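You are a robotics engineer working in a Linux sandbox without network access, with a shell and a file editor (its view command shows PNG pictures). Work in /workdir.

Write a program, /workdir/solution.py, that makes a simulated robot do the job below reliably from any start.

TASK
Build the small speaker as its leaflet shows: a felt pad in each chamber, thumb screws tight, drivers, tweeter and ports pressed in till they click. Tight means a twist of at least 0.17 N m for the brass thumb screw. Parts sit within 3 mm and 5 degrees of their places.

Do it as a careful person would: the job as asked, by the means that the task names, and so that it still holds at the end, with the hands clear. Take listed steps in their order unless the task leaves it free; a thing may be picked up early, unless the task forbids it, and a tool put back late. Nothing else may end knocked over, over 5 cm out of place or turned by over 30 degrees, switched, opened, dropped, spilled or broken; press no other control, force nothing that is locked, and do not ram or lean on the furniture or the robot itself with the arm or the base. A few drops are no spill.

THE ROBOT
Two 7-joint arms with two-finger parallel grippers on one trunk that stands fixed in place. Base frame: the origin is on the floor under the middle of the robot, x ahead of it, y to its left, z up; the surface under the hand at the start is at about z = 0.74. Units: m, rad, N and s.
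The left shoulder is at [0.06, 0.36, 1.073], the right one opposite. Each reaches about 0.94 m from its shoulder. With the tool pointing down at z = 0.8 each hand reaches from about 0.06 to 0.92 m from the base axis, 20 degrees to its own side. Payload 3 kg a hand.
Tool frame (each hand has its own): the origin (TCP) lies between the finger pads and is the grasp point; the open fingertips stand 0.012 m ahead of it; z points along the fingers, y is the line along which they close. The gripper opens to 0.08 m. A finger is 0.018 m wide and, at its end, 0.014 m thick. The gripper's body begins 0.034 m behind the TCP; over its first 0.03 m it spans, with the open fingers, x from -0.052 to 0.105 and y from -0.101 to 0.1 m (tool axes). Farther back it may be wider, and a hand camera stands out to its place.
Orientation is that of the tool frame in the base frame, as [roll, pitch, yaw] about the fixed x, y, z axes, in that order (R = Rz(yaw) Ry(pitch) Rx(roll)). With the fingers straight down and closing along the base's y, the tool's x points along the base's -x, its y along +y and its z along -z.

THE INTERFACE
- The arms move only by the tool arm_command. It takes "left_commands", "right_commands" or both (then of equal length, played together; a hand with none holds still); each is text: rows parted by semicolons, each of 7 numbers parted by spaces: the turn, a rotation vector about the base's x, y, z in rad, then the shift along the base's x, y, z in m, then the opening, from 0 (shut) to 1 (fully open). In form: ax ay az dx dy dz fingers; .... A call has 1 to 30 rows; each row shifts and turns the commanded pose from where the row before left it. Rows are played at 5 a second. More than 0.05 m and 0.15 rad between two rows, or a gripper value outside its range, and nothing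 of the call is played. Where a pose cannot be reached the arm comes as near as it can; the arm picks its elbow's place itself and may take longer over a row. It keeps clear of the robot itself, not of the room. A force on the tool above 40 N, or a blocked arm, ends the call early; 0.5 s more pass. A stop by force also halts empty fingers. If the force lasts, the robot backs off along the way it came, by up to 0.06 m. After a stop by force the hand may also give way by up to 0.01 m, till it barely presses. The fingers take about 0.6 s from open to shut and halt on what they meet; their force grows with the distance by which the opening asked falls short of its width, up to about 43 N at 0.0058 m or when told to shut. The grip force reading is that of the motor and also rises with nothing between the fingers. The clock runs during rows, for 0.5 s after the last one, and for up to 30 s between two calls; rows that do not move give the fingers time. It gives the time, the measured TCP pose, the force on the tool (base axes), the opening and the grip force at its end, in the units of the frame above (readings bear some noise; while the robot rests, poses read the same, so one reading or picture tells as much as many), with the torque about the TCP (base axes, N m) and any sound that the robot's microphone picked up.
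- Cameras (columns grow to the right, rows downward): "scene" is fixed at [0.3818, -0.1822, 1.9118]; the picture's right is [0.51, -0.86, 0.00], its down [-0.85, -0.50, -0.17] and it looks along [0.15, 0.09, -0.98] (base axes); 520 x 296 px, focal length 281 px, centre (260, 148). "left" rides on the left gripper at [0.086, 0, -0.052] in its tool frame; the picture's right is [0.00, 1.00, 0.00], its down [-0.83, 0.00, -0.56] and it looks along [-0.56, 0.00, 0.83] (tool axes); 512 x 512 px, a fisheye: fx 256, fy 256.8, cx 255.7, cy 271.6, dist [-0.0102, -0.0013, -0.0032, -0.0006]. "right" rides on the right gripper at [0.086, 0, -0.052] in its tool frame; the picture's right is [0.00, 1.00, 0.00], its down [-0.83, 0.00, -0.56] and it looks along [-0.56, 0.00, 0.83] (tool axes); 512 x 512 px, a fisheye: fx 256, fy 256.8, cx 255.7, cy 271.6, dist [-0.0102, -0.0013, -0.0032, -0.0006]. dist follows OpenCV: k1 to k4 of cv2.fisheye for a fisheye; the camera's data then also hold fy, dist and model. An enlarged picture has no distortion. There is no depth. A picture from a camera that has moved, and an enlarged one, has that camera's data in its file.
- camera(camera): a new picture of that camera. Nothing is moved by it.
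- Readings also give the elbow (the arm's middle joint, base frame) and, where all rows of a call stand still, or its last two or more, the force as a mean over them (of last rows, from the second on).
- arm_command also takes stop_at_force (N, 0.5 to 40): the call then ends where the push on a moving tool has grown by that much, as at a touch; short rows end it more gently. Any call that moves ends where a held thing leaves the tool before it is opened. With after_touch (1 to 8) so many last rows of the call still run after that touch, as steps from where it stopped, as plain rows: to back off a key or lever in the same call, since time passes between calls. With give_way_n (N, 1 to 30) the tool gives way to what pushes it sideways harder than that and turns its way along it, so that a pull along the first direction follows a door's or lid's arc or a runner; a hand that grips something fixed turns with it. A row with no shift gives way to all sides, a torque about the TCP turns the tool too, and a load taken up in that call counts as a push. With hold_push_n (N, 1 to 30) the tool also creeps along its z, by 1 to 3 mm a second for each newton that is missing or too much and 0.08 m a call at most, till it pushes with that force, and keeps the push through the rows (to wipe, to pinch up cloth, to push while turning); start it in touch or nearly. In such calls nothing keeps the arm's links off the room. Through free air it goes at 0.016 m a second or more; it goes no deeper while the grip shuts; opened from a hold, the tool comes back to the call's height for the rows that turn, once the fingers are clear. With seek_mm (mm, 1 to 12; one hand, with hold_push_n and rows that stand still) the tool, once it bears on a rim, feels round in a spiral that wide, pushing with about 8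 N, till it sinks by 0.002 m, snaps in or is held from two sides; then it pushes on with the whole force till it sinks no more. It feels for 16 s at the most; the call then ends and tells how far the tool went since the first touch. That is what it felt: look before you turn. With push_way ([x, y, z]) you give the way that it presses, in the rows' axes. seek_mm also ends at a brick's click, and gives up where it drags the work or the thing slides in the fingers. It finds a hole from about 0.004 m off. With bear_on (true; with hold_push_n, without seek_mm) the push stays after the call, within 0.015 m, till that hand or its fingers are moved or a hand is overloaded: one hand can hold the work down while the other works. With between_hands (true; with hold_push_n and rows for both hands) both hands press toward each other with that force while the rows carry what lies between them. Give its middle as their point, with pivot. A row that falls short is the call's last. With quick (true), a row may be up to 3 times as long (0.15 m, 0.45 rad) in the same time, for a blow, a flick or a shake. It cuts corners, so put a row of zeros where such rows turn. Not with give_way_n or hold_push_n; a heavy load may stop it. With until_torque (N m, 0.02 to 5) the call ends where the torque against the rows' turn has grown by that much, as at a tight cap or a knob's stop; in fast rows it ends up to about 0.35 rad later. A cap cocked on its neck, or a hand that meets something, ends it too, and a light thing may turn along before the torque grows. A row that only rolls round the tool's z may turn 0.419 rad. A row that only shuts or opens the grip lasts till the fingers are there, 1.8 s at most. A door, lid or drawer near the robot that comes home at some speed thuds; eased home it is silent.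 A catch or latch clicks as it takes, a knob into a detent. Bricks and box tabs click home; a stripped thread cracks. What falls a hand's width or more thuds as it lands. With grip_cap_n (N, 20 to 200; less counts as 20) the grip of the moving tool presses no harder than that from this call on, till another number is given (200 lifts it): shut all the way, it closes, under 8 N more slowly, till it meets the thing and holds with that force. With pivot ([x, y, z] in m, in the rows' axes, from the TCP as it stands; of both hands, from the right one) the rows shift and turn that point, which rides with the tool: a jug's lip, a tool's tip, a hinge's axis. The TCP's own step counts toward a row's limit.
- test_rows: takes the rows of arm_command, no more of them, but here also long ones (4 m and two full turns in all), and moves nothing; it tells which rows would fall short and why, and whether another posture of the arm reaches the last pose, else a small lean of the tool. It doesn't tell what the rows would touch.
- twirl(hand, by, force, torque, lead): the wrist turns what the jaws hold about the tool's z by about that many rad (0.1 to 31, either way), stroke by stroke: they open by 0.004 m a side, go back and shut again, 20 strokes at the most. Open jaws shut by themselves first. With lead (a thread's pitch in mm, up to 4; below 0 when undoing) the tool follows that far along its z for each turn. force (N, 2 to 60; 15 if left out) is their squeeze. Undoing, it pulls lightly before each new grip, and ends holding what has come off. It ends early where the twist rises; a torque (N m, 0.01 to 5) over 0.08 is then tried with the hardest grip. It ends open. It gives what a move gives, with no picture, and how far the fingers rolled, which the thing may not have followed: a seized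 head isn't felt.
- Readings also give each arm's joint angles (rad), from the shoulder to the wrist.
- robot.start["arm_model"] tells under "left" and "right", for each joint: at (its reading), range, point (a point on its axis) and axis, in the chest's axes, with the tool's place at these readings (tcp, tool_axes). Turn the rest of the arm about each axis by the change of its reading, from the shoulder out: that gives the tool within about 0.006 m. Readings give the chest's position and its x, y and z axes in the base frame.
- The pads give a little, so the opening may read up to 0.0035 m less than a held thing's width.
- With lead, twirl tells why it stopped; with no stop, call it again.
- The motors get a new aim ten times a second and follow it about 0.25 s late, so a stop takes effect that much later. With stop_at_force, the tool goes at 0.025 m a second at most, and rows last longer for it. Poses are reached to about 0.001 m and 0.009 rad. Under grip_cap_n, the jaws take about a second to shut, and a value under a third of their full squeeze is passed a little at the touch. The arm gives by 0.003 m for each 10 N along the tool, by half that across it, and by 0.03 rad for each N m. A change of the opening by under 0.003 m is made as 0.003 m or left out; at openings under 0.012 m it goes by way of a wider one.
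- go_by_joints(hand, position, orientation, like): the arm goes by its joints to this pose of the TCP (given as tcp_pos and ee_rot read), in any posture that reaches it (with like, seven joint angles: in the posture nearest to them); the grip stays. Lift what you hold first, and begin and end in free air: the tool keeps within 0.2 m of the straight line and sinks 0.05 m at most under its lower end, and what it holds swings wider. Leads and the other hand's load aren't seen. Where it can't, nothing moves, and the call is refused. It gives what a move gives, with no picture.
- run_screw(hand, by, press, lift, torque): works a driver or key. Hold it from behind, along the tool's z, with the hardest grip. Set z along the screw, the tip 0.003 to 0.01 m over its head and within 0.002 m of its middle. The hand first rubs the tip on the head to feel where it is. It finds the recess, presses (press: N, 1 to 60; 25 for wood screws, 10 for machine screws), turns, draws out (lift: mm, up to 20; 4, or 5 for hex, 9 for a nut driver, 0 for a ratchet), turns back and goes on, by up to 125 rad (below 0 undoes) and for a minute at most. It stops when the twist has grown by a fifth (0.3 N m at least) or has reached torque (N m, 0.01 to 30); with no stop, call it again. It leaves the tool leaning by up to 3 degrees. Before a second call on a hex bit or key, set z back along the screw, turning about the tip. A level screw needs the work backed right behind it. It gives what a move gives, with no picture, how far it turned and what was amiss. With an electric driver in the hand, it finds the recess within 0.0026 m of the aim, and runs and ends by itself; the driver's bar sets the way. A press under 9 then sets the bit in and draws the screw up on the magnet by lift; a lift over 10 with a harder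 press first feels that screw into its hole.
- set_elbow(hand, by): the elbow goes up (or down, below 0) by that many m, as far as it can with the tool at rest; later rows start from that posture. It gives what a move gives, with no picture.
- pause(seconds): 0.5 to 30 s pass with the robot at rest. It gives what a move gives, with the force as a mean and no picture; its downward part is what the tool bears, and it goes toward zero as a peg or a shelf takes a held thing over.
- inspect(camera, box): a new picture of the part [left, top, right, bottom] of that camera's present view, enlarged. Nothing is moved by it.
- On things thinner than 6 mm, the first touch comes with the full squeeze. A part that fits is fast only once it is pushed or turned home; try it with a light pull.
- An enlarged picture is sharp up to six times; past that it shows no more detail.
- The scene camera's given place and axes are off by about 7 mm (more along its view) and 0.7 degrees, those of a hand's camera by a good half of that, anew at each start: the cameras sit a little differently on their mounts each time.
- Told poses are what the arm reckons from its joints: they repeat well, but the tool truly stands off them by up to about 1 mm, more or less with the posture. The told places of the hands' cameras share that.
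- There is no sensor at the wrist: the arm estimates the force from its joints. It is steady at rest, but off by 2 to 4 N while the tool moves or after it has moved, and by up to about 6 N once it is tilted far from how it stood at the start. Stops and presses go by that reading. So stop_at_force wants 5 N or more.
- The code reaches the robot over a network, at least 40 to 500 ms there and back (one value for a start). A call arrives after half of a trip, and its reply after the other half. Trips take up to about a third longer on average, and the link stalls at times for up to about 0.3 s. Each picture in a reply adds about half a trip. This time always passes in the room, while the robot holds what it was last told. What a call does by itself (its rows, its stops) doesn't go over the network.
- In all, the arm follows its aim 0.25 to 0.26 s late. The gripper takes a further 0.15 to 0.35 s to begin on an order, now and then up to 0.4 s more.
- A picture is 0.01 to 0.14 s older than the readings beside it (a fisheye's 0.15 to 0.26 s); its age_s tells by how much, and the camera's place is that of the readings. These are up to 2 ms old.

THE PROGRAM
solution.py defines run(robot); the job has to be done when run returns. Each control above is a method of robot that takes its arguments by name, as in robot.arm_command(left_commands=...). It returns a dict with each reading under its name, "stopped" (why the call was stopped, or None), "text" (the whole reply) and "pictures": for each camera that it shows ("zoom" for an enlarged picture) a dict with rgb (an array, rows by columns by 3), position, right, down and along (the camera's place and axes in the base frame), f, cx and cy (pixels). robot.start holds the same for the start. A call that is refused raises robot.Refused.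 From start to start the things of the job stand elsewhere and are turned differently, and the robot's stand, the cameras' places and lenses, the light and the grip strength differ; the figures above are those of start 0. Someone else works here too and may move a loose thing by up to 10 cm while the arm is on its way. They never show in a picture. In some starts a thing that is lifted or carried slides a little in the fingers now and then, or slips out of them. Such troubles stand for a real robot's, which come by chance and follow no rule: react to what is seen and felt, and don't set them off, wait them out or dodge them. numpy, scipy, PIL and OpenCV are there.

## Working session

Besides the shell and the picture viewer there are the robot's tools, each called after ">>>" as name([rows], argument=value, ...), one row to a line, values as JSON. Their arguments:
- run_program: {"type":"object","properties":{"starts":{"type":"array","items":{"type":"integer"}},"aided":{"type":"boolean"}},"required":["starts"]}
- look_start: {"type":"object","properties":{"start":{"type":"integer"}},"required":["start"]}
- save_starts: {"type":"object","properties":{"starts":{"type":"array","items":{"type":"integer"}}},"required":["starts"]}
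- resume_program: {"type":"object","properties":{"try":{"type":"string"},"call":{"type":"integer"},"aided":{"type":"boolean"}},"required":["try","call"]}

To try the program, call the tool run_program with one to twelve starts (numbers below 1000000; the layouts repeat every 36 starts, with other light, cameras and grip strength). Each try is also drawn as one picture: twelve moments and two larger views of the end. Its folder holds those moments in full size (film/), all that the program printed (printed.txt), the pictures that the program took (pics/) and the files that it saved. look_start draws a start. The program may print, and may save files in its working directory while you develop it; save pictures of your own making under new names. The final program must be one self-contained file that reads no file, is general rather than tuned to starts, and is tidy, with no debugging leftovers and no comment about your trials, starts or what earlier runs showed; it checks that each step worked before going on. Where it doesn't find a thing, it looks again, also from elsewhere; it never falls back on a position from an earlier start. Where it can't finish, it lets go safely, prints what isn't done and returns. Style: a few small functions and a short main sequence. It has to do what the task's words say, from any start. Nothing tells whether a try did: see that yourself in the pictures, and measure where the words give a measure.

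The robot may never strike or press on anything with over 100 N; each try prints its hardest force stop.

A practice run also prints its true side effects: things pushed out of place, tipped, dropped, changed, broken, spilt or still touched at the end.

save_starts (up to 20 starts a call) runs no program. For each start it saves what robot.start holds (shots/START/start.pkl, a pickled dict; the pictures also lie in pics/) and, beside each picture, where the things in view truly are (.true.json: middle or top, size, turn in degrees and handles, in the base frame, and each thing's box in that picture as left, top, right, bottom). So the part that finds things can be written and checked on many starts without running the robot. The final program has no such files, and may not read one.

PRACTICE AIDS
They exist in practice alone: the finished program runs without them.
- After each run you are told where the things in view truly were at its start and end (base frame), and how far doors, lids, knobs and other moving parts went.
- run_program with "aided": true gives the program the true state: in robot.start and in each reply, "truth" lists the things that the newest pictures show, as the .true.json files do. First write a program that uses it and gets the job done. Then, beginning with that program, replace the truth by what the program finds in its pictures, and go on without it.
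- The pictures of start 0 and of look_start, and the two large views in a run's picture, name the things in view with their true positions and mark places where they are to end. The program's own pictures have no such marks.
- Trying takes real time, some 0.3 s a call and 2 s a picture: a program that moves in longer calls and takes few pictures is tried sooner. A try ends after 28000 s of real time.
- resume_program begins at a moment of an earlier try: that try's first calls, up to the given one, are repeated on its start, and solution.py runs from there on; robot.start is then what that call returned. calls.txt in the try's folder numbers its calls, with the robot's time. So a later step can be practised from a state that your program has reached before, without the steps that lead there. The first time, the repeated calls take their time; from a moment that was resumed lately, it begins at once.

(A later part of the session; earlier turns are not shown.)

```bash
cd /workdir && wc -l src/*.py && cat src/a_geom.py src/b_view.py src/c_fit.py
```

```text
  138 src/a_geom.py
  100 src/b_view.py
  166 src/c_fit.py
  170 src/d_kinds.py
  239 src/e_arm.py
  137 src/f_bench.py
  117 src/g_move.py
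  118 src/h_look.py
  162 src/i_carry.py
  174 src/j_steps.py
  114 src/z_dev.py
   15 src/zz_felt.py
    3 src/zz_late.py
    5 src/zz_late2.py
    6 src/zz_learn.py
 1664 total
"""Builds the small speaker: braces, felt pads, baffle, thumb screws, drivers, tweeter and ports.

The hand cameras find everything. A part that lies the wrong way up is passed from hand to hand.
A part that slips or does not seat is looked for and fetched again.
Units are m, rad and N; a pose is a 4 x 4 matrix in the base frame.
"""
import time
from collections import namedtuple
from contextlib import suppress
from copy import copy
from functools import lru_cache
from itertools import accumulate, islice, product, takewhile

import cv2
import numpy as np
from scipy.optimize import least_squares
from scipy.spatial import cKDTree
from scipy.spatial.transform import Rotation

PI = np.pi
X, Y, UP = np.eye(3)
TABLE, FLOOR, RIM = 0.74, 0.749, 0.84  # heights of the table and of the cabinet's floor and rim


class Mishap(Exception):
    """A step went wrong in a way that another attempt may mend."""


class Missing(Exception):
    """A step cannot be done."""


# ---------------------------------------------------------------- frames

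def rot(v):
    return cv2.Rodrigues(np.asarray(v, float))[0]


def rotvec(R):
    return Rotation.from_matrix(R).as_rotvec()


def unit(v):
    return v / np.maximum(np.linalg.norm(v, axis=-1, keepdims=True), 1e-12)


def dist(a, b):
    return float(np.linalg.norm(np.asarray(a) - b))


def angle(a, b):
    return float(np.arccos(np.clip(np.dot(a, b), -1, 1)))


def swing(a, b):
    """The shortest turn from direction a to direction b."""
    return unit(np.cross(a, b)) * angle(a, b)


def wrap(a, period=2 * PI):
    return (a + period / 2) % period - period / 2


def heading(v):
    return np.arctan2(v[1], v[0])


def compass(n):
    return np.arange(n) * 2 * PI / n


def frame(p=(0, 0, 0), turn=(0, 0, 0)):
    """turn is a rotation vector or a matrix."""
    T = np.eye(4)
    T[:3, :3], T[:3, 3] = turn if np.ndim(turn) == 2 else rot(turn), p
    return T


def level(x, y, z, yaw=0.0):
    return frame((x, y, z), UP * yaw)


def tool(p, yaw, lean=0.0):
    """Fingers down, hand camera towards yaw; a lean above 0 lifts the camera's side."""
    return frame(p, rot(UP * yaw) @ np.diag([1.0, -1.0, -1.0]) @ rot(Y * lean))


def along(p, axis):
    """A frame at p whose z is the given axis."""
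    z = unit(np.asarray(axis, float))
    y = unit(np.cross(z, UP if abs(z[2]) < 0.9 else X))
    return frame(p, np.c_[np.cross(y, z), y, z])


def at(T, points):
    return np.asarray(points) @ T[:3, :3].T + T[:3, 3]


def inv(T):
    return frame(-T[:3, 3] @ T[:3, :3], T[:3, :3].T)


def shifted(T, d):
    return frame(T[:3, 3] + d, T[:3, :3])


def backed(T, d):
    return shifted(T, -d * T[:3, 2])


def nudged(T, x, about):
    """T shifted by x[:3] and turned by x[3:], both in the frame about."""
    return about @ frame(x[:3], x[3:6]) @ inv(about) @ T


def grid(T, half, step):
    """Points of the xy plane of T; columns follow x and rows follow y."""
    x, y = np.meshgrid(*(np.arange(-round(h / step), round(h / step) + 1) * step for h in np.broadcast_to(half, 2)))
    return at(T, np.dstack([x, y, 0 * x]))


def block(low, high, step=0.008):
    """Points on the faces of a box."""
    axes = [np.linspace(a, b, int((b - a) / step) + 2) for a, b in zip(low, high)]
    points = np.stack(np.meshgrid(*axes), -1).reshape(-1, 3)
    return points[((points == low) | (points == high)).any(1)]


def tiles(T, low, high):
    """A box as a list of small boxes, each given by its corners."""
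    cuts = [np.linspace(a, b, int((b - a) / 0.115) + 2) for a, b in zip(low[:2], high[:2])]
    return [at(T, list(product(x, y, (low[2], high[2])))) for x, y in product(*(zip(c, c[1:]) for c in cuts))]


def circle(z, radius, n=24):
    return np.c_[radius * np.cos(compass(n)), radius * np.sin(compass(n)), np.full(n, z)]


# ---------------------------------------------------------------- pictures

def lookup(image, uv):
    uv = uv.astype(np.float32)
    return cv2.remap(image, uv[..., 0].copy(), uv[..., 1].copy(), cv2.INTER_LINEAR)


class Camera:
    """What is learnt about one hand camera: how it sits on its mount, and the table's tint in it."""

    def __init__(self):
        self.mount, self.wood = np.zeros(6), np.zeros(3, np.float32)


class View:
    """One picture. clear is 1 where nothing is known to be in the way."""

    def __init__(self, picture, camera):
        u, _, vt = np.linalg.svd(np.c_[picture['right'], picture['down'], picture['along']])
        self.camera, self.told = camera, frame(picture['position'], u @ vt)
        self.focal = np.array([picture['f'], picture.get('fy', picture['f'])])
        self.centre, self.lens = np.array([picture['cx'], picture['cy']]), picture.get('dist')
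        rgb = cv2.GaussianBlur(picture['rgb'].astype(np.float32), (0, 0), 0.7)
        r, g, b = np.log(cv2.split(rgb + 6))
        self.tint = np.dstack([r - b, g - (r + b) / 2, (r + g + b) / 3])  # warmth, green, light
        self.glare = (rgb[..., :2].min(2) > 246).astype(np.float32)
        self.shade = {'light': rgb.mean(2), 'warmth': 100 * (r - b)}
        self.clear = np.zeros(r.shape, np.float32)
        self.clear[3:-3, 3:-3] = 1
        if self.lens is not None:
            self.clear *= cv2.circle(0 * self.clear, tuple(self.centre.astype(int).tolist()), 266, 1, -1)
        self.settle()

    def settle(self):
        self.T = self.told @ frame(self.camera.mount[:3], self.camera.mount[3:])
        self.eye = self.T[:3, 3]

    def project(self, points):
        c = (np.asarray(points) - self.eye) @ self.T[:3, :3]
        if self.lens is None:
            return c[..., :2] / np.maximum(c[..., 2:], 1e-3) * self.focal + self.centre
        r = np.maximum(np.hypot(c[..., 0], c[..., 1]), 1e-9)
        off = np.arctan2(r, c[..., 2])
        bent = off * np.polyval([*self.lens[::-1], 1], np.minimum(off, 1.5) ** 2)
        return c[..., :2] * (bent / r)[..., None] * self.focal + self.centre

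    def normals(self, edges):
        """The ways across the edges in the picture."""
        return unit(self.project(edges[:, :3] + 1e-3 * edges[:, 3:6]) - self.project(edges[:, :3]))[:, ::-1] * [-1, 1]

    def sample(self, image, points):
        return lookup(image, self.project(points))

    def without(self, *bodies):
        """This view with the given convex bodies (clouds of points) blotted out."""
        other = copy(self)
        other.clear = self.clear.copy()
        for points in bodies:
            points = points[unit(points - self.eye) @ self.T[:3, 2] > 0.05]
            if len(points):
                hull = cv2.convexHull(self.project(points).round().astype(np.int32))
                cv2.drawContours(cv2.fillConvexPoly(other.clear, hull, 0), [hull], 0, 0, 3)
        return other

    def signs(self, points, blur=0):
        """How much the points look like each stuff, from -1 to 1, and whether they are in sight."""
        uv = self.project(points)
        warmth, green, light = cv2.split(lookup(self.tint, uv) - self.camera.wood)
        clear = (lookup(self.clear, uv) > 0.99).astype(np.float32)
        if blur:
            light -= cv2.GaussianBlur(light * clear, (0, 0), blur) / (cv2.GaussianBlur(clear, (0, 0), blur) + 1e-6)
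        elif clear.any():
            light -= np.percentile(light[clear > 0], 70)
        grey = np.minimum(-warmth / 0.08 - 2.5, light / 0.2 + 5)
        signs = {'grey': grey, 'black': np.maximum(grey, (-light - 2 * warmth - 0.85) / 0.3),
                 'brass': np.maximum(np.minimum(green / 0.03 - 2, warmth / 0.05 + 6), np.minimum(light / 0.1 - 4, 0)),
                 'red': np.minimum(-green / 0.02 - 1.5, warmth / 0.05 + 5)}
        sure = clear * (1 - lookup(self.glare, uv))
        return {stuff: np.clip(sign, -1, 1) * sure for stuff, sign in signs.items()}, clear

    def worth(self, points):
        """Near, steep views are worth most."""
        ray = self.eye - points
        return np.maximum(ray[..., 2], 0) / (ray ** 2).sum(-1)


def best_views(views, point, n=3):
    """The n views that show the surroundings of the point best."""
    patch = grid(frame(point), 0.02, 0.01)
    sight = [v.sample(v.clear, patch).mean() for v in views]
    ranked = sorted((-v.worth(point) * s, i) for i, (v, s) in enumerate(zip(views, sight)) if s > 0.5)
    return [views[i] for _, i in ranked[:n]]


def peaks(score, n, apart):
    """Row and column of the n highest peaks."""
    tops = np.argwhere((score >= cv2.dilate(score, np.ones((2 * apart + 1,) * 2))) & (score > 0))
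    return sorted(map(tuple, tops), key=lambda i: -score[i])[:n]


# ---------------------------------------------------------------- flat things, by their edges
# An edge model has one row for each point: its place, the way the edge runs, the way to its bright
# side (zero if either side may be), and the normal of a face that must be in sight for it to show.

RED = np.eye(12)[8]  # added to a row, it asks for a red surface there instead of an edge


def line(a, b, bright=(0, 0, 0), face=UP, step=0.004):
    run = np.subtract(b, a)
    n = max(2, int(np.linalg.norm(run) / step))
    return np.c_[a + np.outer((np.arange(n) + 0.5) / n, run), np.tile(np.r_[unit(run), bright, face], (n, 1))]


def ring(x, y, z, radius, bright=1, n=None):
    """bright is 1 for a bright outside and -1 for a bright inside."""
    out = circle(0, 1, n or 12 + 4 * int(radius / 0.004))
    return np.c_[out * radius + [x, y, z], np.cross(UP, out), bright * out, np.tile(UP, (len(out), 1))]


def oblong(hx, hy, z, bright, cut=0.003, wall=0, step=0.004):
    """wall is -1 for the edge of a wall that faces inward."""
    sides = []
    for out, h, half in ((X, hx, Y * (hy - cut)), (Y, hy, X * (hx - cut))):
        for way in (out, -out):
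            middle = way * h + UP * z
            sides.append(line(middle - half, middle + half, way * bright, way * wall if wall else UP, step))
    return np.vstack(sides)


def turned(edges, T):
    return np.c_[at(T, edges[:, :3]), (edges[:, 3:].reshape(-1, 3) @ T[:3, :3].T).reshape(-1, 9)]


def edge_hits(view, edges, reach, shade):
    """Looks for each edge within reach: which are in sight, which are found, where, their normals, and how many face the view."""
    points, run, bright, face = np.split(edges, 4, axis=1)
    uv, normal = view.project(points), view.normals(edges)
    across = np.cross(run, unit(view.eye - points))
    across = np.where(bright.any(1)[:, None], bright, unit(across))
    scale = (normal * (view.project(points + 1e-3 * across) - uv)).sum(1) * 1e3
    normal *= np.sign(scale)[:, None]
    steps = np.linspace(-1, 1, 25)
    s = steps * np.maximum(reach * np.abs(scale), 1.5)[:, None]
    P, d = uv[:, None] + s[..., None] * normal[:, None], 0.7 * normal[:, None]
    rise = lookup(view.shade[shade], P + d) - lookup(view.shade[shade], P - d)
    rise = np.where(bright.any(1)[:, None], rise, np.abs(rise))
    i, k = np.arange(len(uv)), np.argmax(rise * (1 - 0.3 * steps ** 2), 1)
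    weight = np.clip(rise - 0.7 * rise[i, k, None], 0, None) * (np.abs(s - s[i, k, None]) < 2)
    offset = (weight * s).sum(1) / np.maximum(weight.sum(1), 1e-9)
    facing = (face * unit(view.eye - points)).sum(1) > 0.12
    seen = facing & (lookup(view.clear, uv[None])[0] > 0.99)
    return seen, seen & (rise[i, k] > 5) & (k > 0) & (k < 24), uv + offset[:, None] * normal, normal, facing.sum()


def fit_edges(views, edges, place, spread, reach, shade='light', shown=0.6):
    """Fits the numbers x of the pose place(x), each likely within its spread of 0.

    Returns x and the share of the edges in sight that were found where the fit puts them.
    At least the share shown of the edges counts as in sight."""
    x, spread = np.zeros(len(spread)), np.array(spread)
    if not views:
        return x, 0
    for reach in np.geomspace(reach, 0.0015, 4):
        placed = turned(edges, place(x))
        hits = [edge_hits(v, placed, reach, shade) for v in views]

        def misses(x):
            points = at(place(x), edges[:, :3])
            return np.concatenate([((v.project(points[ok]) - uv[ok]) * n[ok]).sum(1) for v, (_, ok, uv, n, _) in zip(views, hits)])

        soft = max(0.4, reach * 300)
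        x = least_squares(lambda x: np.r_[soft * np.arctan(misses(x) / soft), 0.3 * x / spread], x, x_scale=spread, max_nfev=12).x
    return x, (np.abs(misses(x)) < 1).sum() / max(sum(hit[0].sum() for hit in hits), shown * hits[0][4], 20)


def sweep(views, edges, plane, half, yaws, shade, step=0.002):
    """The poses on a level plane where the edges match the views best."""
    r = int(np.hypot(*edges[:, :2].T).max() / step) + 1
    points = grid(plane, np.add(half, r * step), step)
    evidence, total = np.zeros(points.shape), 1e-6
    for view in views:
        image, (signs, clear) = view.sample(view.shade[shade], points), view.signs(points)
        slope = np.dstack([cv2.Sobel(image, -1, 1, 0), cv2.Sobel(image, -1, 0, 1)])
        weight = (cv2.erode(clear, np.ones((3, 3))) * view.worth(points))[..., None]
        evidence += weight * np.dstack([slope / (np.linalg.norm(slope, axis=2)[..., None] + 60), signs['red'] + 1])
        total = total + weight
    evidence, points = cv2.GaussianBlur((evidence / total).astype(np.float32), (0, 0), 1), points[r:-r, r:-r]
    best, best_yaw = np.zeros(points.shape[:2], np.float32), 0
    for yaw in yaws:
        placed, stencil = turned(edges, level(0, 0, 0, yaw)), np.zeros((2 * r + 1, 2 * r + 1, 3), np.float32)
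        np.add.at(stencil, tuple((placed[:, 1::-1] / step + r).round().astype(int).T), placed[:, 6:9])
        score = cv2.matchTemplate(evidence, stencil, cv2.TM_CCORR)
        best, best_yaw = np.maximum(score, best), np.where(score > best, yaw, best_yaw)
    return [frame(points[i], plane[:3, :3] @ rot(UP * best_yaw[i])) for i in peaks(best, 5, 5)]


# ---------------------------------------------------------------- round things, by their outlines

class Patch:
    """What one view shows round a point, as a small picture without distortion. The ground hides what is below it."""
    HALF = 80

    def __init__(self, view, point, half, ground=0):
        T, self.ground = along(point, point - view.eye), [-9, -9, ground]
        self.signs, _ = view.signs(grid(T, half, half / self.HALF))
        self.eye, self.axes, self.focal = view.eye, T[:3, :3], dist(point, view.eye) * self.HALF / half

    def paint(self, pieces, T):
        """A mask for each stuff of the pieces, which are listed from tail to head."""
        eye = at(inv(T), self.eye)
        labels, stuffs = np.zeros((2 * self.HALF + 1,) * 2, np.uint8), [None]
        for stuff, points in sorted(pieces, key=lambda piece: -abs(piece[1][:, 2].mean() - eye[2])):
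            c = (np.maximum(at(T, points), self.ground) - self.eye) @ self.axes
            hull = cv2.convexHull((16 * (c[:, :2] / c[:, 2:] * self.focal + self.HALF)).astype(np.int32))
            stuffs += [stuff] * (stuff not in stuffs)
            cv2.fillConvexPoly(labels, hull, stuffs.index(stuff), shift=4)
        return {stuff: labels == k for k, stuff in enumerate(stuffs) if stuff in self.signs}, labels

    def score(self, pieces, T):
        return sum(self.signs[stuff][mask].sum() for stuff, mask in self.paint(pieces, T)[0].items())

    def tally(self, pieces, T):
        """Pixels that agree with the pose less those that do not (in a band round it, too), those in sight, and all."""
        masks, labels = self.paint(pieces, T)
        band = (cv2.dilate(labels, np.ones((15, 15))) > 0) & (labels == 0)
        signs = np.concatenate([self.signs[stuff][mask] for stuff, mask in masks.items()])
        spill = np.max([self.signs[stuff][band] for stuff in masks], 0).clip(0)
        return signs.sum() - spill.sum(), np.count_nonzero(signs), len(signs)


def slide(view, outline, T, about):
    """Tries all the ways in which a part at T can have slid between the jaws of the tool at about.

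    Returns the pose whose outline best follows the edges in the view, and how well it does."""
    tint = cv2.GaussianBlur(view.tint[..., ::2].copy(), (0, 0), 1.5)
    slopes = np.dstack([cv2.Sobel(tint, -1, 1, 0), cv2.Sobel(tint, -1, 0, 1)]) * view.clear[..., None]
    steps, sideways = np.linspace(-0.012, 0.012, 25), np.array([-0.001, 0, 0.001]) - (inv(about) @ T)[1, 3]
    shifts, full, fits = np.array(list(product(steps, sideways, steps))) @ about[:3, :3].T, len(outline(T, view.eye)), []
    for turn in np.radians(range(-42, 43, 3)):
        P = nudged(T, np.r_[0, 0, 0, 0, turn, 0], about)
        edges = outline(P, view.eye)
        uv, normal = view.project(edges[:, :3] + shifts[:, None]), view.normals(edges)
        slope = lookup(slopes, uv)
        across, whole = ((slope[..., :2] * normal[:, :1] + slope[..., 2:] * normal[:, 1:]) ** 2).sum(-1), (slope ** 2).sum(-1)
        merit = 1.8 * ((2 * across - whole) / (whole + 0.03)).sum(1) / (lookup(view.clear, uv).sum(1) + 0.3 * full)
        merit -= 5.5 * np.linalg.norm(shifts, axis=1) + 0.14 * abs(turn)
        fits.append((shifted(P, shifts[merit.argmax()]), merit.max()))
    return max(fits, key=lambda fit: fit[1])


def climb(score, steps):
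    """Pattern search for the numbers with the best score; the steps are halved after each round."""
    x = np.zeros(len(steps))
    best = score(x)
    for size in 0.5 ** np.arange(4):
        moves = [sign * size * step for step in np.diag(steps) if step.any() for sign in (1, -1)]
        for _ in range(12):
            start = x
            for move in moves:
                if (tried := score(x + move)) > best:
                    x, best = x + move, tried
            if x is start:
                break
    return x
```

```bash
cd /workdir && cat src/d_kinds.py src/e_arm.py
```

```text
# ---------------------------------------------------------------- kinds of things
# A thing's frame lies in its top, with z up as it sits in the speaker.

# How freely a fit may shift and turn a thing that lies flat, that lies anyhow, and that is in the fingers.
FLAT, FREE, HELD = np.array([[1, 1, 0.05, 0.02, 0.02, 1], [1, 1, 1, 1, 1, 1], [1, 0.3, 1, 0.1, 1, 0.01]])

# G is the tool's pose in the part's frame and jaws the opening before the grip.
# With a final grip the part can be put in its seat.
Grip = namedtuple('Grip', 'G width jaws final cost')


def pinches(T, width, depth, yaws, leans, final=False, play=0.02):
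    """Grips on the origin of T, which lies this deep ahead of the TCP."""
    return [Grip(T @ backed(tool(0, yaw, np.radians(lean)), depth), width, min(width + play, 0.08),
                 final and lean > -25, final * abs(lean) / 115) for lean in leans for yaw in yaws]


class Round:
    """A turned part. Its profile lists (stuff, z, radius, z, radius) for each piece; at tilts it can rest."""

    def __init__(self, name, profile, tilts, head, stem=None, good=0.45):
        self.name, self.profile, self.tilts, self.good, self.turns = name, profile, np.radians(tilts), good, compass(24)
        self.pieces = [(stuff, np.r_[circle(a, ra), circle(b, rb)]) for stuff, a, ra, b, rb in profile]
        self.points = np.vstack([hoop for _, ends in self.pieces for hoop in np.linspace(*np.split(ends, 2), 6)])
        self.length = -self.points[:, 2].min()
        self.holds = [head, stem, (0.005 - self.length, stem[1])] if stem else [head]  # (z, width) of the places to grip it
        self.middle = -UP * self.length / 2
        self.size = np.linalg.norm(self.points - self.middle, axis=1).max()
        self.grips = pinches(frame(UP * head[0]), head[1], 0.006, self.turns, range(-50, 41, 10), True)
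        if stem:
            self.grips += pinches(frame(UP * stem[0]), stem[1], 0.004, self.turns, range(150, 301, 15))

    def fit(self, views, T, free, about=None, ground=0):
        """The best pose near T, and how well it agrees with the views."""
        middle = at(T, self.middle)
        about = frame(middle) if about is None else about
        patches = [Patch(v, middle, self.size * 1.2 + 0.008, ground) for v in views]
        steps = free * (free > 0.25) * np.repeat([0.003, 0.003 / self.size], 3)
        moved = nudged(T, climb(lambda x: sum(p.score(self.pieces, nudged(T, x, about)) for p in patches), steps), about)
        agree, seen, area = np.array([(0, 0, 2)] + [p.tally(self.pieces, moved) for p in patches]).T
        return frame(moved[:3, 3], rot(swing(T[:3, 2], moved[:3, 2])) @ T[:3, :3]), agree.sum() / max(seen.sum(), 0.6 * area.max())

    def outline(self, T, eye):
        """The rims and flanks of the part at T that can be seen from the eye, as an edge model."""
        eye, rims = at(inv(T), eye), np.array([piece[1:] for piece in self.profile]).reshape(-1, 2)
        edges = [ring(0, 0, z, r, 0, n=36) for z, r in rims]
        for _, a, ra, b, rb in self.profile:
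            if a - b > 0.003 and abs(graze := (rb + (ra - rb) / (a - b) * (eye[2] - b)) / np.hypot(*eye[:2])) < 1:
                for out in (rot(UP * (heading(eye) + side * np.arccos(graze))) @ X for side in (1, -1)):
                    edges.append(line(out * ra + UP * a, out * rb + UP * b, step=0.002))
        edges = np.vstack(edges)
        x, y, z = np.linspace(edges[:, :3], edges[:, :3] + 0.07 * unit(eye - edges[:, :3]), 71)[1:].T
        return turned(edges[(np.hypot(x, y) > np.interp(z, *rims[::-1].T, 0, 0) - 0.0002).all(1)], T)

    def guesses(self, views, plane, half):
        """Likely poses on a level plane, or sunk into a hole in it."""
        points = grid(shifted(plane, UP * self.length * 0.4), half, 0.003)
        likeness, total = 0, 1e-6
        for view in views:
            signs, clear = view.signs(points, blur=15)
            like = np.max([signs.get(stuff, -clear) for stuff, _ in self.pieces], 0).clip(0)
            likeness, total = likeness + like * view.worth(points) ** 2, total + clear * view.worth(points) ** 2
        near, far = (cv2.GaussianBlur(likeness / total, (0, 0), k * self.size / 0.003) for k in (0.4, 1.2))
        for i in peaks(near - far - 0.04, 16, 5):
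            spot = np.r_[points[i][:2], plane[2, 3]]
            for tilt in self.tilts:
                for yaw in compass(8 if np.sin(tilt) > 0.2 else 1):
                    T = level(0, 0, 0, yaw) @ frame(turn=Y * tilt) @ frame(-self.middle)
                    yield shifted(T, spot - UP * at(T, self.points)[:, 2].min())
            if spot[2] > TABLE + 0.02:
                yield frame(spot + UP * 0.014)


class Plate:
    """A thing with straight edges, in a box from low to high. Its faces list the ways that it may lie:
    the turn from upright, the height of its top face over the ground, and that face's edges."""

    def __init__(self, name, low, high, edges, faces=None, grips=(), good=0.55, shade='light', shown=0.6):
        self.name, self.edges, self.grips, self.good, self.shade, self.shown = name, edges, list(grips), good, shade, shown
        self.low, self.high, self.points, self.turns, self.tilts = low, high, block(low, high), compass(2), [0]
        self.holds = []
        self.middle, self.size, self.length = np.add(low, high) / 2, dist(low, high) / 2, -low[2]
        self.faces = faces or [(frame(), self.length, edges)]

    def fit(self, views, T, free, about=None, ground=0):
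        about = frame(at(T, self.middle)) if about is None else about
        spread = free * np.repeat([0.008, 0.008 / self.size], 3)
        x, share = fit_edges(views, self.edges, lambda x: nudged(T, x, about), spread, 0.005, self.shade, self.shown)
        return nudged(T, x, about), share

    def guesses(self, views, plane, half):
        for lying, height, edges in self.faces:
            yaws = np.arange(0, PI, 0.003 / self.size)
            for T in sweep(views, edges, shifted(plane, UP * height), half, yaws, self.shade):
                yield T @ lying


def brace_edges():
    corners = np.array([[0.0455, 0.038], [0.0515, 0.032]])
    half = np.r_[corners, corners[::-1] * [1, -1]]
    outline = np.insert(np.r_[half, -half], 1, 0, axis=1) - UP * 0.038
    edges = [turned(ring(0, 0, 0.0045, 0.02, 0), frame(-UP * 0.038, X * side * PI / 2)) for side in (1, -1)]
    for a, b in zip(outline, np.roll(outline, -1, 0)):
        out = unit(np.cross(b - a, Y))
        edges += [line(a + side * 0.0045, b + side * 0.0045, face=unit(0.5 * side + out), step=0.006) for side in (Y, -Y)]
        edges += [line(end - Y * 0.003, end + Y * 0.003, face=out, step=0.0014) for end in (a, b)]
    return np.vstack(edges)


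def brace_grips():
    """Across its top edge, or from either face through the window."""
    grips = pinches(frame(-UP * 0.006), 0.009, 0, compass(2), range(-20, 31, 10), True)
    for x, side in product((0.036, -0.036), (1, -1)):
        grips += pinches(frame((x, 0, -0.038), X * side * PI / 2), 0.0315, 0.009, (PI / 2, -PI / 2), (0, 15), play=0.014)
    return grips


SCREW_SEATS = [(x * 0.131, y * 0.041) for x, y in ((1, 1), (1, -1), (-1, -1), (-1, 1))]
HOLES = [(0, 0.0215), (0.074, 0.029), (-0.074, 0.029), (0.1275, 0.016), (-0.1275, 0.016)]  # place, gasket radius

CABINET = Plate('cabinet', (-0.16, -0.07, -0.1), (0.16, 0.07, 0), np.vstack(
    [ring(x, y, -0.012, 0.0028) for x, y in SCREW_SEATS]
    + [oblong(0.1426, 0.0527, -0.012, 1, cut=0.026), oblong(0.1531, 0.0632, 0, 1, wall=-1),
       oblong(0.1531, 0.0632, -0.012, -1, wall=-1)]), good=0.72, shown=0.4,
    faces=[(frame(), 0.1, np.vstack([oblong(0.15, 0.06, 0, 0) + RED, oblong(0.145, 0.055, 0, 0) + RED, oblong(0.162, 0.072, 0, 0) - RED]
                                    + [ring(x, y, 0, 0.005, 0) - RED / 2 for x, y in SCREW_SEATS]))])
BAFFLE = Plate('baffle', (-0.152, -0.062, -0.012), (0.152, 0.062, 0), np.vstack(
    [ring(x, y, 0, 0.003) for x, y in SCREW_SEATS] + [ring(x, 0, 0, r) for x, r in HOLES]
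    + [oblong(0.152, 0.062, 0, -1, step=0.007)]), shown=0.3, grips=[
    grip for x in (0.0329, -0.0329)
    for grip in pinches(frame((x, 0, -0.005)), 0.034, 0.006, (PI / 2, -PI / 2), range(-20, 31, 5), True, 0.012)])
BRACE = Plate('brace', (-0.0515, -0.0045, -0.076), (0.0515, 0.0045, 0), brace_edges(), grips=brace_grips(), good=0.45, faces=[
    (frame(), 0.085, oblong(0.0455, 0.0045, 0, -1, cut=0)),
    (frame((0, -0.038, -0.0045), X * PI / 2), 0.009, np.r_[oblong(0.0515, 0.038, 0, -1), ring(0, 0, 0, 0.02)])])
HOLDER = Plate('holder', (-0.085, -0.0425, -0.025), (0.085, 0.0425, 0), oblong(0.085, 0.0425, 0, -1), good=0.75)
LEAFLET = Plate('leaflet', (-0.21, 0, 0), (0.21, 0.002, 0.002), np.vstack(
    [line(-X * 0.21, X * 0.21, Y, step=0.008)] + [line(s * 0.21, s * 0.21 + [0, -0.05, 0.1], s) for s in (X, -X)]),
    good=0.45, shade='warmth')

FELT = Round('felt pad', [('grey', 0, 0.027, 0, 0.027), ('black', 0, 0.027, -0.02, 0.027)],
             (0, 90), head=(-0.01, 0.054), good=0.65)
SCREW = Round('thumb screw', [('brass', 0, 0.011, -0.01, 0.011), ('brass', -0.01, 0.006, -0.014, 0.006),
                              ('brass', -0.014, 0.0025, -0.032, 0.0025)],
              (90, 69, 180), head=(-0.005, 0.022), stem=(-0.027, 0.005))
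DRIVER = Round('driver', [('brass', 0.001, 0.019, 0.001, 0.019), ('black', 0, 0.03, -0.01, 0.03),
                          ('black', -0.01, 0.025, -0.029, 0.02), ('black', -0.029, 0.022, -0.043, 0.022)],
               (0, 76, 180), head=(-0.005, 0.06), stem=(-0.036, 0.044))
TWEETER = Round('tweeter', [('black', 0.0005, 0.0117, 0.0005, 0.0117), ('grey', 0, 0.0215, 0, 0.0215),
                            ('mirror', -0.001, 0.023, -0.009, 0.023), ('mirror', -0.009, 0.016, -0.0265, 0.016)],
                (0, 67, 180), head=(-0.005, 0.046), stem=(-0.024, 0.033), good=0.6)
PORT = Round('port', [('black', 0, 0.017, -0.008, 0.017), ('black', -0.008, 0.012, -0.051, 0.0115),
                      ('black', -0.051, 0.0093, -0.051, 0.0093)],
             (83, 0, 180), head=(-0.004, 0.034), stem=(-0.033, 0.024), good=0.6)


def distinct(kind, found):
    """Of (merit, pose) pairs that lie at one place only the best; best first."""
    kept = []
    for merit, T in sorted(found, key=lambda pair: -pair[0]):
        if all(dist(at(T, kind.middle), at(other, kind.middle)) > max(0.02, kind.size / 2) for _, other in kept):
            kept.append((merit, T))
    return kept


def find(kind, views, plane, half):
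    """All that looks like this kind on a level plane, as (merit, pose), best first."""
    return distinct(kind, [kind.fit(best_views(views, at(T, kind.middle)), T, FLAT, ground=plane[2, 3])[::-1]
                           for T in kind.guesses(views, plane, half)])


# ---------------------------------------------------------------- the arms

STILL = [np.zeros(6)] * 2


@lru_cache(None)
def hand(jaws):
    """Points on a hand with its jaws this far open, one cloud for each convex piece, fingers first."""
    finger = (((-0.009, 0, -0.006), (0.009, 0.014, 0.012)), ((-0.011, 0.005, -0.02), (0.011, 0.02, -0.006)),
              ((-0.012, 0.012, -0.034), (0.012, 0.026, -0.02)))
    return [(block(low, high, 0.005) + Y * jaws / 2) * [1, side, 1] for low, high in finger for side in (1, -1)] + [
        block((-0.022, -0.102, -0.05), (0.022, 0.102, -0.034)), block((-0.034, -0.102, -0.1), (0.034, 0.102, -0.05), 0.012),
        block((-0.054, -0.018, -0.1), (-0.03, 0.018, -0.046)), block((0.02, -0.018, -0.1), (0.075, 0.018, -0.06)),
        block((0.073, -0.018, -0.09), (0.11, 0.018, -0.038)),
        np.vstack([circle(z, 0.085, 48) for z in np.linspace(-0.1, -0.25, 8)])]


@lru_cache(None)
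def whole_hand(jaws):
    return np.vstack(hand(jaws))


class Chain:
    """The joints of one arm."""
    REST = np.array([0, 0.2, 0, 1.9, 0, 1.0, -0.8])
    PULL = np.array([0.05, 0.05, 0.4, 0.05, 0.15, 0.05, 0.01])

    def __init__(self, start, side):
        model = start['arm_model'][side]
        chest = frame(start['chest position'], np.array(start['chest axes']).T)
        self.zero = np.array(model['at'])
        self.points, self.axes = at(chest, model['point']), unit(np.array(model['axis']) @ chest[:3, :3].T)
        self.tcp = chest @ frame(model['tcp'], np.array(model['tool_axes']).T)
        self.low, self.high = (np.array(model['range']) + [0.12, -0.12]).T
        self.low[3], self.low[6], self.high[6] = 0.65, self.low[6] + 0.28, self.high[6] - 0.28

    def forward(self, q):
        T, points, axes = np.eye(4), [], []
        for point, axis, turn in zip(self.points, self.axes, q - self.zero):
            points.append(at(T, point))
            axes.append(T[:3, :3] @ axis)
            R = rot(axis * turn)
            T = T @ frame(point - R @ point, R)
        return T @ self.tcp, np.array(points), np.array(axes)

    def stretch(self, goal):
        """The distance from the shoulder to the wrist."""
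        x, y, z = at(inv(goal), self.points[0])
        return np.hypot(np.hypot(x, y) - 0.088, z + 0.207)

    def step(self, q, goal, tidy=False):
        """One step of the joints towards the goal, and by how much they missed it.

        It is the least step, as the arm takes it; a tidy one also draws the elbow up and inward."""
        T, points, axes = self.forward(q)
        miss = np.r_[goal[:3, 3] - T[:3, 3], 0.3 * rotvec(goal[:3, :3] @ T[:3, :3].T)]
        J = np.r_[np.cross(axes, T[:3, 3] - points).T, 0.3 * axes.T]
        back = J.T @ np.linalg.inv(J @ J.T + 1e-4 * np.eye(6))
        outward = points[3, 1] - np.clip(points[3, 1], -0.3, 0.3)
        wish = self.PULL * (self.REST - q) - 12 * outward * np.cross(axes, points[3] - points)[:, 1] * (np.arange(7) < 3)
        dq = back @ miss + tidy * (np.eye(7) - back @ J) @ wish
        return q + dq / max(1, np.abs(dq).max() / 0.4), np.linalg.norm(miss)

    def track(self, q, goal):
        """The posture into which the arm drifts on a straight way to a near goal."""
        for _ in range(4):
            q, _ = self.step(q, goal)
        return q

    def posture(self, goal):
        """The usual posture for a tool pose, and whether that is within easy reach."""
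        q = self.REST.copy()
        q[0] = heading(goal[:3, 3] - self.points[0]) * self.axes[0, 2]
        T, _, axes = self.forward(q)
        q[6] += rotvec(goal[:3, :3] @ T[:3, :3].T @ rot(swing(goal[:3, 2], T[:3, 2]))) @ axes[6]
        for k in range(30):
            q, miss = self.step(q, goal, tidy=k < 24)
            q[6] = self.REST[6] + wrap(q[6] - self.REST[6])
            q[:6] = np.clip(q, self.low, self.high)[:6]
        return q, miss < 5e-4 and self.low[6] < q[6] < self.high[6]

    def limbs(self, q):
        """Middles of balls of 0.06 m radius that make up the elbow and the forearm."""
        _, points, axes = self.forward(q)
        elbow, wrist = points[3], points[5]
        return np.array([elbow + 0.06 * axes[3], elbow - 0.06 * axes[3], wrist, wrist + 0.07 * axes[5],
                         (elbow + 2 * wrist) / 3 + 0.06 * axes[5]])

    def sound(self, q):
        """Whether no joint is at its end, and the upper arm is not twisted over."""
        return abs(q[2]) < 1.2 and (self.low - 0.1 < q).all() and (q < self.high + 0.1).all()

    def turning(self, q, start, goal):
        """The tool's orientation at each share of the way, rolling the way that the wrist can."""
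        way = [self.forward(step)[0][:3, :3] for step in np.linspace(q, self.posture(goal)[0], 12)]
        rolled = sum(rotvec(a.T @ b)[2] for a, b in zip(way, way[1:]))
        lean = swing(start[:3, 2], goal[:3, 2])
        roll = rolled + wrap(rotvec((rot(lean) @ start[:3, :3]).T @ goal[:3, :3])[2] - rolled)
        return lambda share: rot(share * lean) @ start[:3, :3] @ rot(UP * share * roll), abs(roll) + np.linalg.norm(lean)


class Arm:
    """One arm. load is the kind of part that it holds, and held that part's pose in the tool's frame."""

    def __init__(self, robot, side):
        self.robot, self.side, self.chain, self.camera = robot, side, Chain(robot.start, side), Camera()
        self.home = tool((0.32, 0.4 if side == 'left' else -0.4, 1.3), PI)
        self.jaws, self.width, self.loose = 0.08, 0, 0.08  # openings: as asked, on the load, and to let it go
        self.load, self.held, self.let_go_at = None, None, None
        self.note(robot.start)
        self.lens = View(robot.start['pictures'][side], self.camera)
        self.perch = inv(self.T) @ self.lens.told

    def note(self, reply, aim=None):
        """Takes in a reply. aim is the pose that was asked for; it counts if the tool got there."""
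        p, euler, self.q, self.opening = (np.array(reply[f'{self.side}_{name}'])
                                          for name in ('tcp_pos', 'ee_rot', 'joint angles', 'opening'))
        self.p, self.T = p, frame(p, Rotation.from_euler('xyz', euler).as_matrix())
        self.stopped, self.text = reply['stopped'], reply['text']
        self.off = np.inf if aim is None or self.stopped else max(dist(aim[:3, 3], p), 0.07 * dist(aim[:3, :3], self.T[:3, :3]))
        self.aim = aim if self.off < 0.003 else self.T

    def call(self, control, aim=None, **arguments):
        try:
            self.note(getattr(self.robot, control)(**arguments), aim)
        except self.robot.Refused as why:
            raise Mishap(f'the {self.side} arm refused: {why}')
        if self.load and self.opening < self.jaws + 0.002:
            raise Mishap(f'the {self.drop().name} slipped out')
        if self.load and self.opening < self.width - 0.008:
            self.width = float(self.opening)
            raise Mishap(f'the {self.load.name} has shifted in the fingers')

    def drop(self):
        """Notes that the load is no longer held, and where it was."""
        kind, self.load, self.let_go_at = self.load, None, self.T @ self.held
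        return kind

    def play(self, steps, aim=None, **options):
        rows = ';'.join(' '.join(f'{v:.6f}' for v in (*step, self.jaws / 0.08)) for step in steps)
        self.call('arm_command', aim, **{self.side + '_commands': rows}, **options)

    def follow(self, poses, pace=0.035, **options):
        """Moves the tool straight from pose to pose."""
        rows = []
        for a, b in zip([self.aim] + poses, poses):
            step = np.r_[rotvec(b[:3, :3] @ a[:3, :3].T), b[:3, 3] - a[:3, 3]]
            n = int(max(np.linalg.norm(step[3:]) / pace, np.linalg.norm(step[:3]) / 0.14)) + 1
            rows += [(step / n, frame(a[:3, 3] + step[3:] * k / n, rot(step[:3] * k / n) @ a[:3, :3])) for k in range(1, n + 1)]
        for k in range(0, len(rows), 29):
            steps, aims = zip(*rows[k:k + 29])
            self.play([*steps, np.zeros(6)], aims[-1], **options)
            if self.off > 0.02:
                break

    def move(self, *poses):
        """A move through free air, which has to arrive."""
        self.follow(list(poses))
        if 0.003 <= self.off < 0.02:
            self.follow([poses[-1]])
        if self.off > 0.006:
            raise Mishap(f'the {self.side} arm fell short')

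    def feel(self, goal, force=8):
        """A slow move that ends at a touch."""
        self.follow([goal], pace=0.003, stop_at_force=force)

    def set_jaws(self, width):
        self.jaws = width
        self.play(STILL, self.aim)

    def grasp(self, kind, T, grip):
        """Shuts the jaws on the part at T, on felt only part of the way. A grip of width 0 takes any width."""
        self.set_jaws(0.6 * (grip.width or grip.jaws - 0.009) if kind is FELT else 0)
        least = max(self.jaws + 0.002, (grip.width - 0.005) * (kind is not FELT))
        if not least < self.opening < (grip.width or 0.07) + 0.003:
            self.set_jaws(grip.jaws)
            raise Mishap(f'the grip on the {kind.name} failed')
        self.load, self.held, self.width = kind, inv(self.T) @ T, float(self.opening)
        self.loose = min((grip.width or grip.jaws) + 0.01, 0.08)

    def release(self, more=0.0):
        self.drop()
        self.set_jaws(min(self.loose + more, 0.08))
        if self.opening < self.jaws - 0.004:  # the fingers would stay wedged in what stopped them
            self.set_jaws(float(self.opening) - 0.004)

    def go_by_joints(self, posture):
        """Turns the joints straight to the posture, in steps so small that the way is known."""
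        for q in np.linspace(self.q, posture, int(np.abs(posture - self.q).max() / 0.6) + 2)[1:]:
            T = self.chain.forward(q)[0]
            self.call('go_by_joints', T, hand=self.side, like=q.tolist(), position=T[:3, 3].tolist(),
                      orientation=Rotation.from_matrix(T[:3, :3]).as_euler('xyz').tolist())

    def shape(self):
        """Points on the hand and its load, in the tool's frame."""
        jaws = self.width if self.load else max(self.jaws, float(self.opening))
        return np.vstack([whole_hand(round(jaws, 3))] + ([at(self.held, self.load.points)] if self.load else []))

    def picture(self, control, name, **arguments):
        """A new view, with the hand blotted out."""
        time.sleep(0.3)
        view = View(getattr(self.robot, control)(camera=self.side, **arguments)['pictures'][name], self.camera)
        if name == self.side:
            view.clear[415:] = 0
        return view.without(*(at(self.T, piece) for piece in hand(round(float(self.opening), 3))[:6]))

    def look(self):
        """A new view, with the load blotted out too."""
        load = tiles(self.T @ self.held, self.load.points.min(0), self.load.points.max(0)) if self.load else []
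        return self.picture('camera', self.side).without(*load)

    def zoom(self, kind, T):
        """A view of the part at T, enlarged if it is a small one."""
        if isinstance(kind, Plate):
            return self.picture('camera', self.side)
        self.lens.told = self.T @ self.perch
        self.lens.settle()
        uv = self.lens.project(at(T, kind.middle) + (kind.size * 1.3 + 0.01) * np.r_[np.eye(3), -np.eye(3)])
        middle, half = uv.mean(0), max(np.ptp(uv, axis=0).max() / 2, 42)
        return self.picture('inspect', 'zoom', box=np.clip(np.r_[middle - half, middle + half], 0, 512).astype(int).tolist())

    def check_load(self):
        """Sees how the part now sits in the fingers, and tells whether it was made out."""
        kind, T = self.load, self.T @ self.held
        if kind is FELT:  # squashed out of shape, and with room to spare in its chamber
            return True
        view = self.zoom(kind, T)
        if kind in (BRACE, BAFFLE, SCREW):
            moves = [0 * HELD] + [way * size * np.eye(6)[k] for k, size in ((0, 0.006), (2, 0.006), (4, 0.2)) for way in (1, -1)]
            fits = [kind.fit([view], nudged(T, move, self.T), HELD, about=self.T) for move in moves]
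            T, merit = max(fits, key=lambda fit: fit[1] + 0.06 * (fit is fits[0]))
        else:
            T, merit = slide(view, kind.outline, T, self.T)
        if merit > 0.55:
            self.held = inv(self.T) @ T
        return merit > 0.55
```

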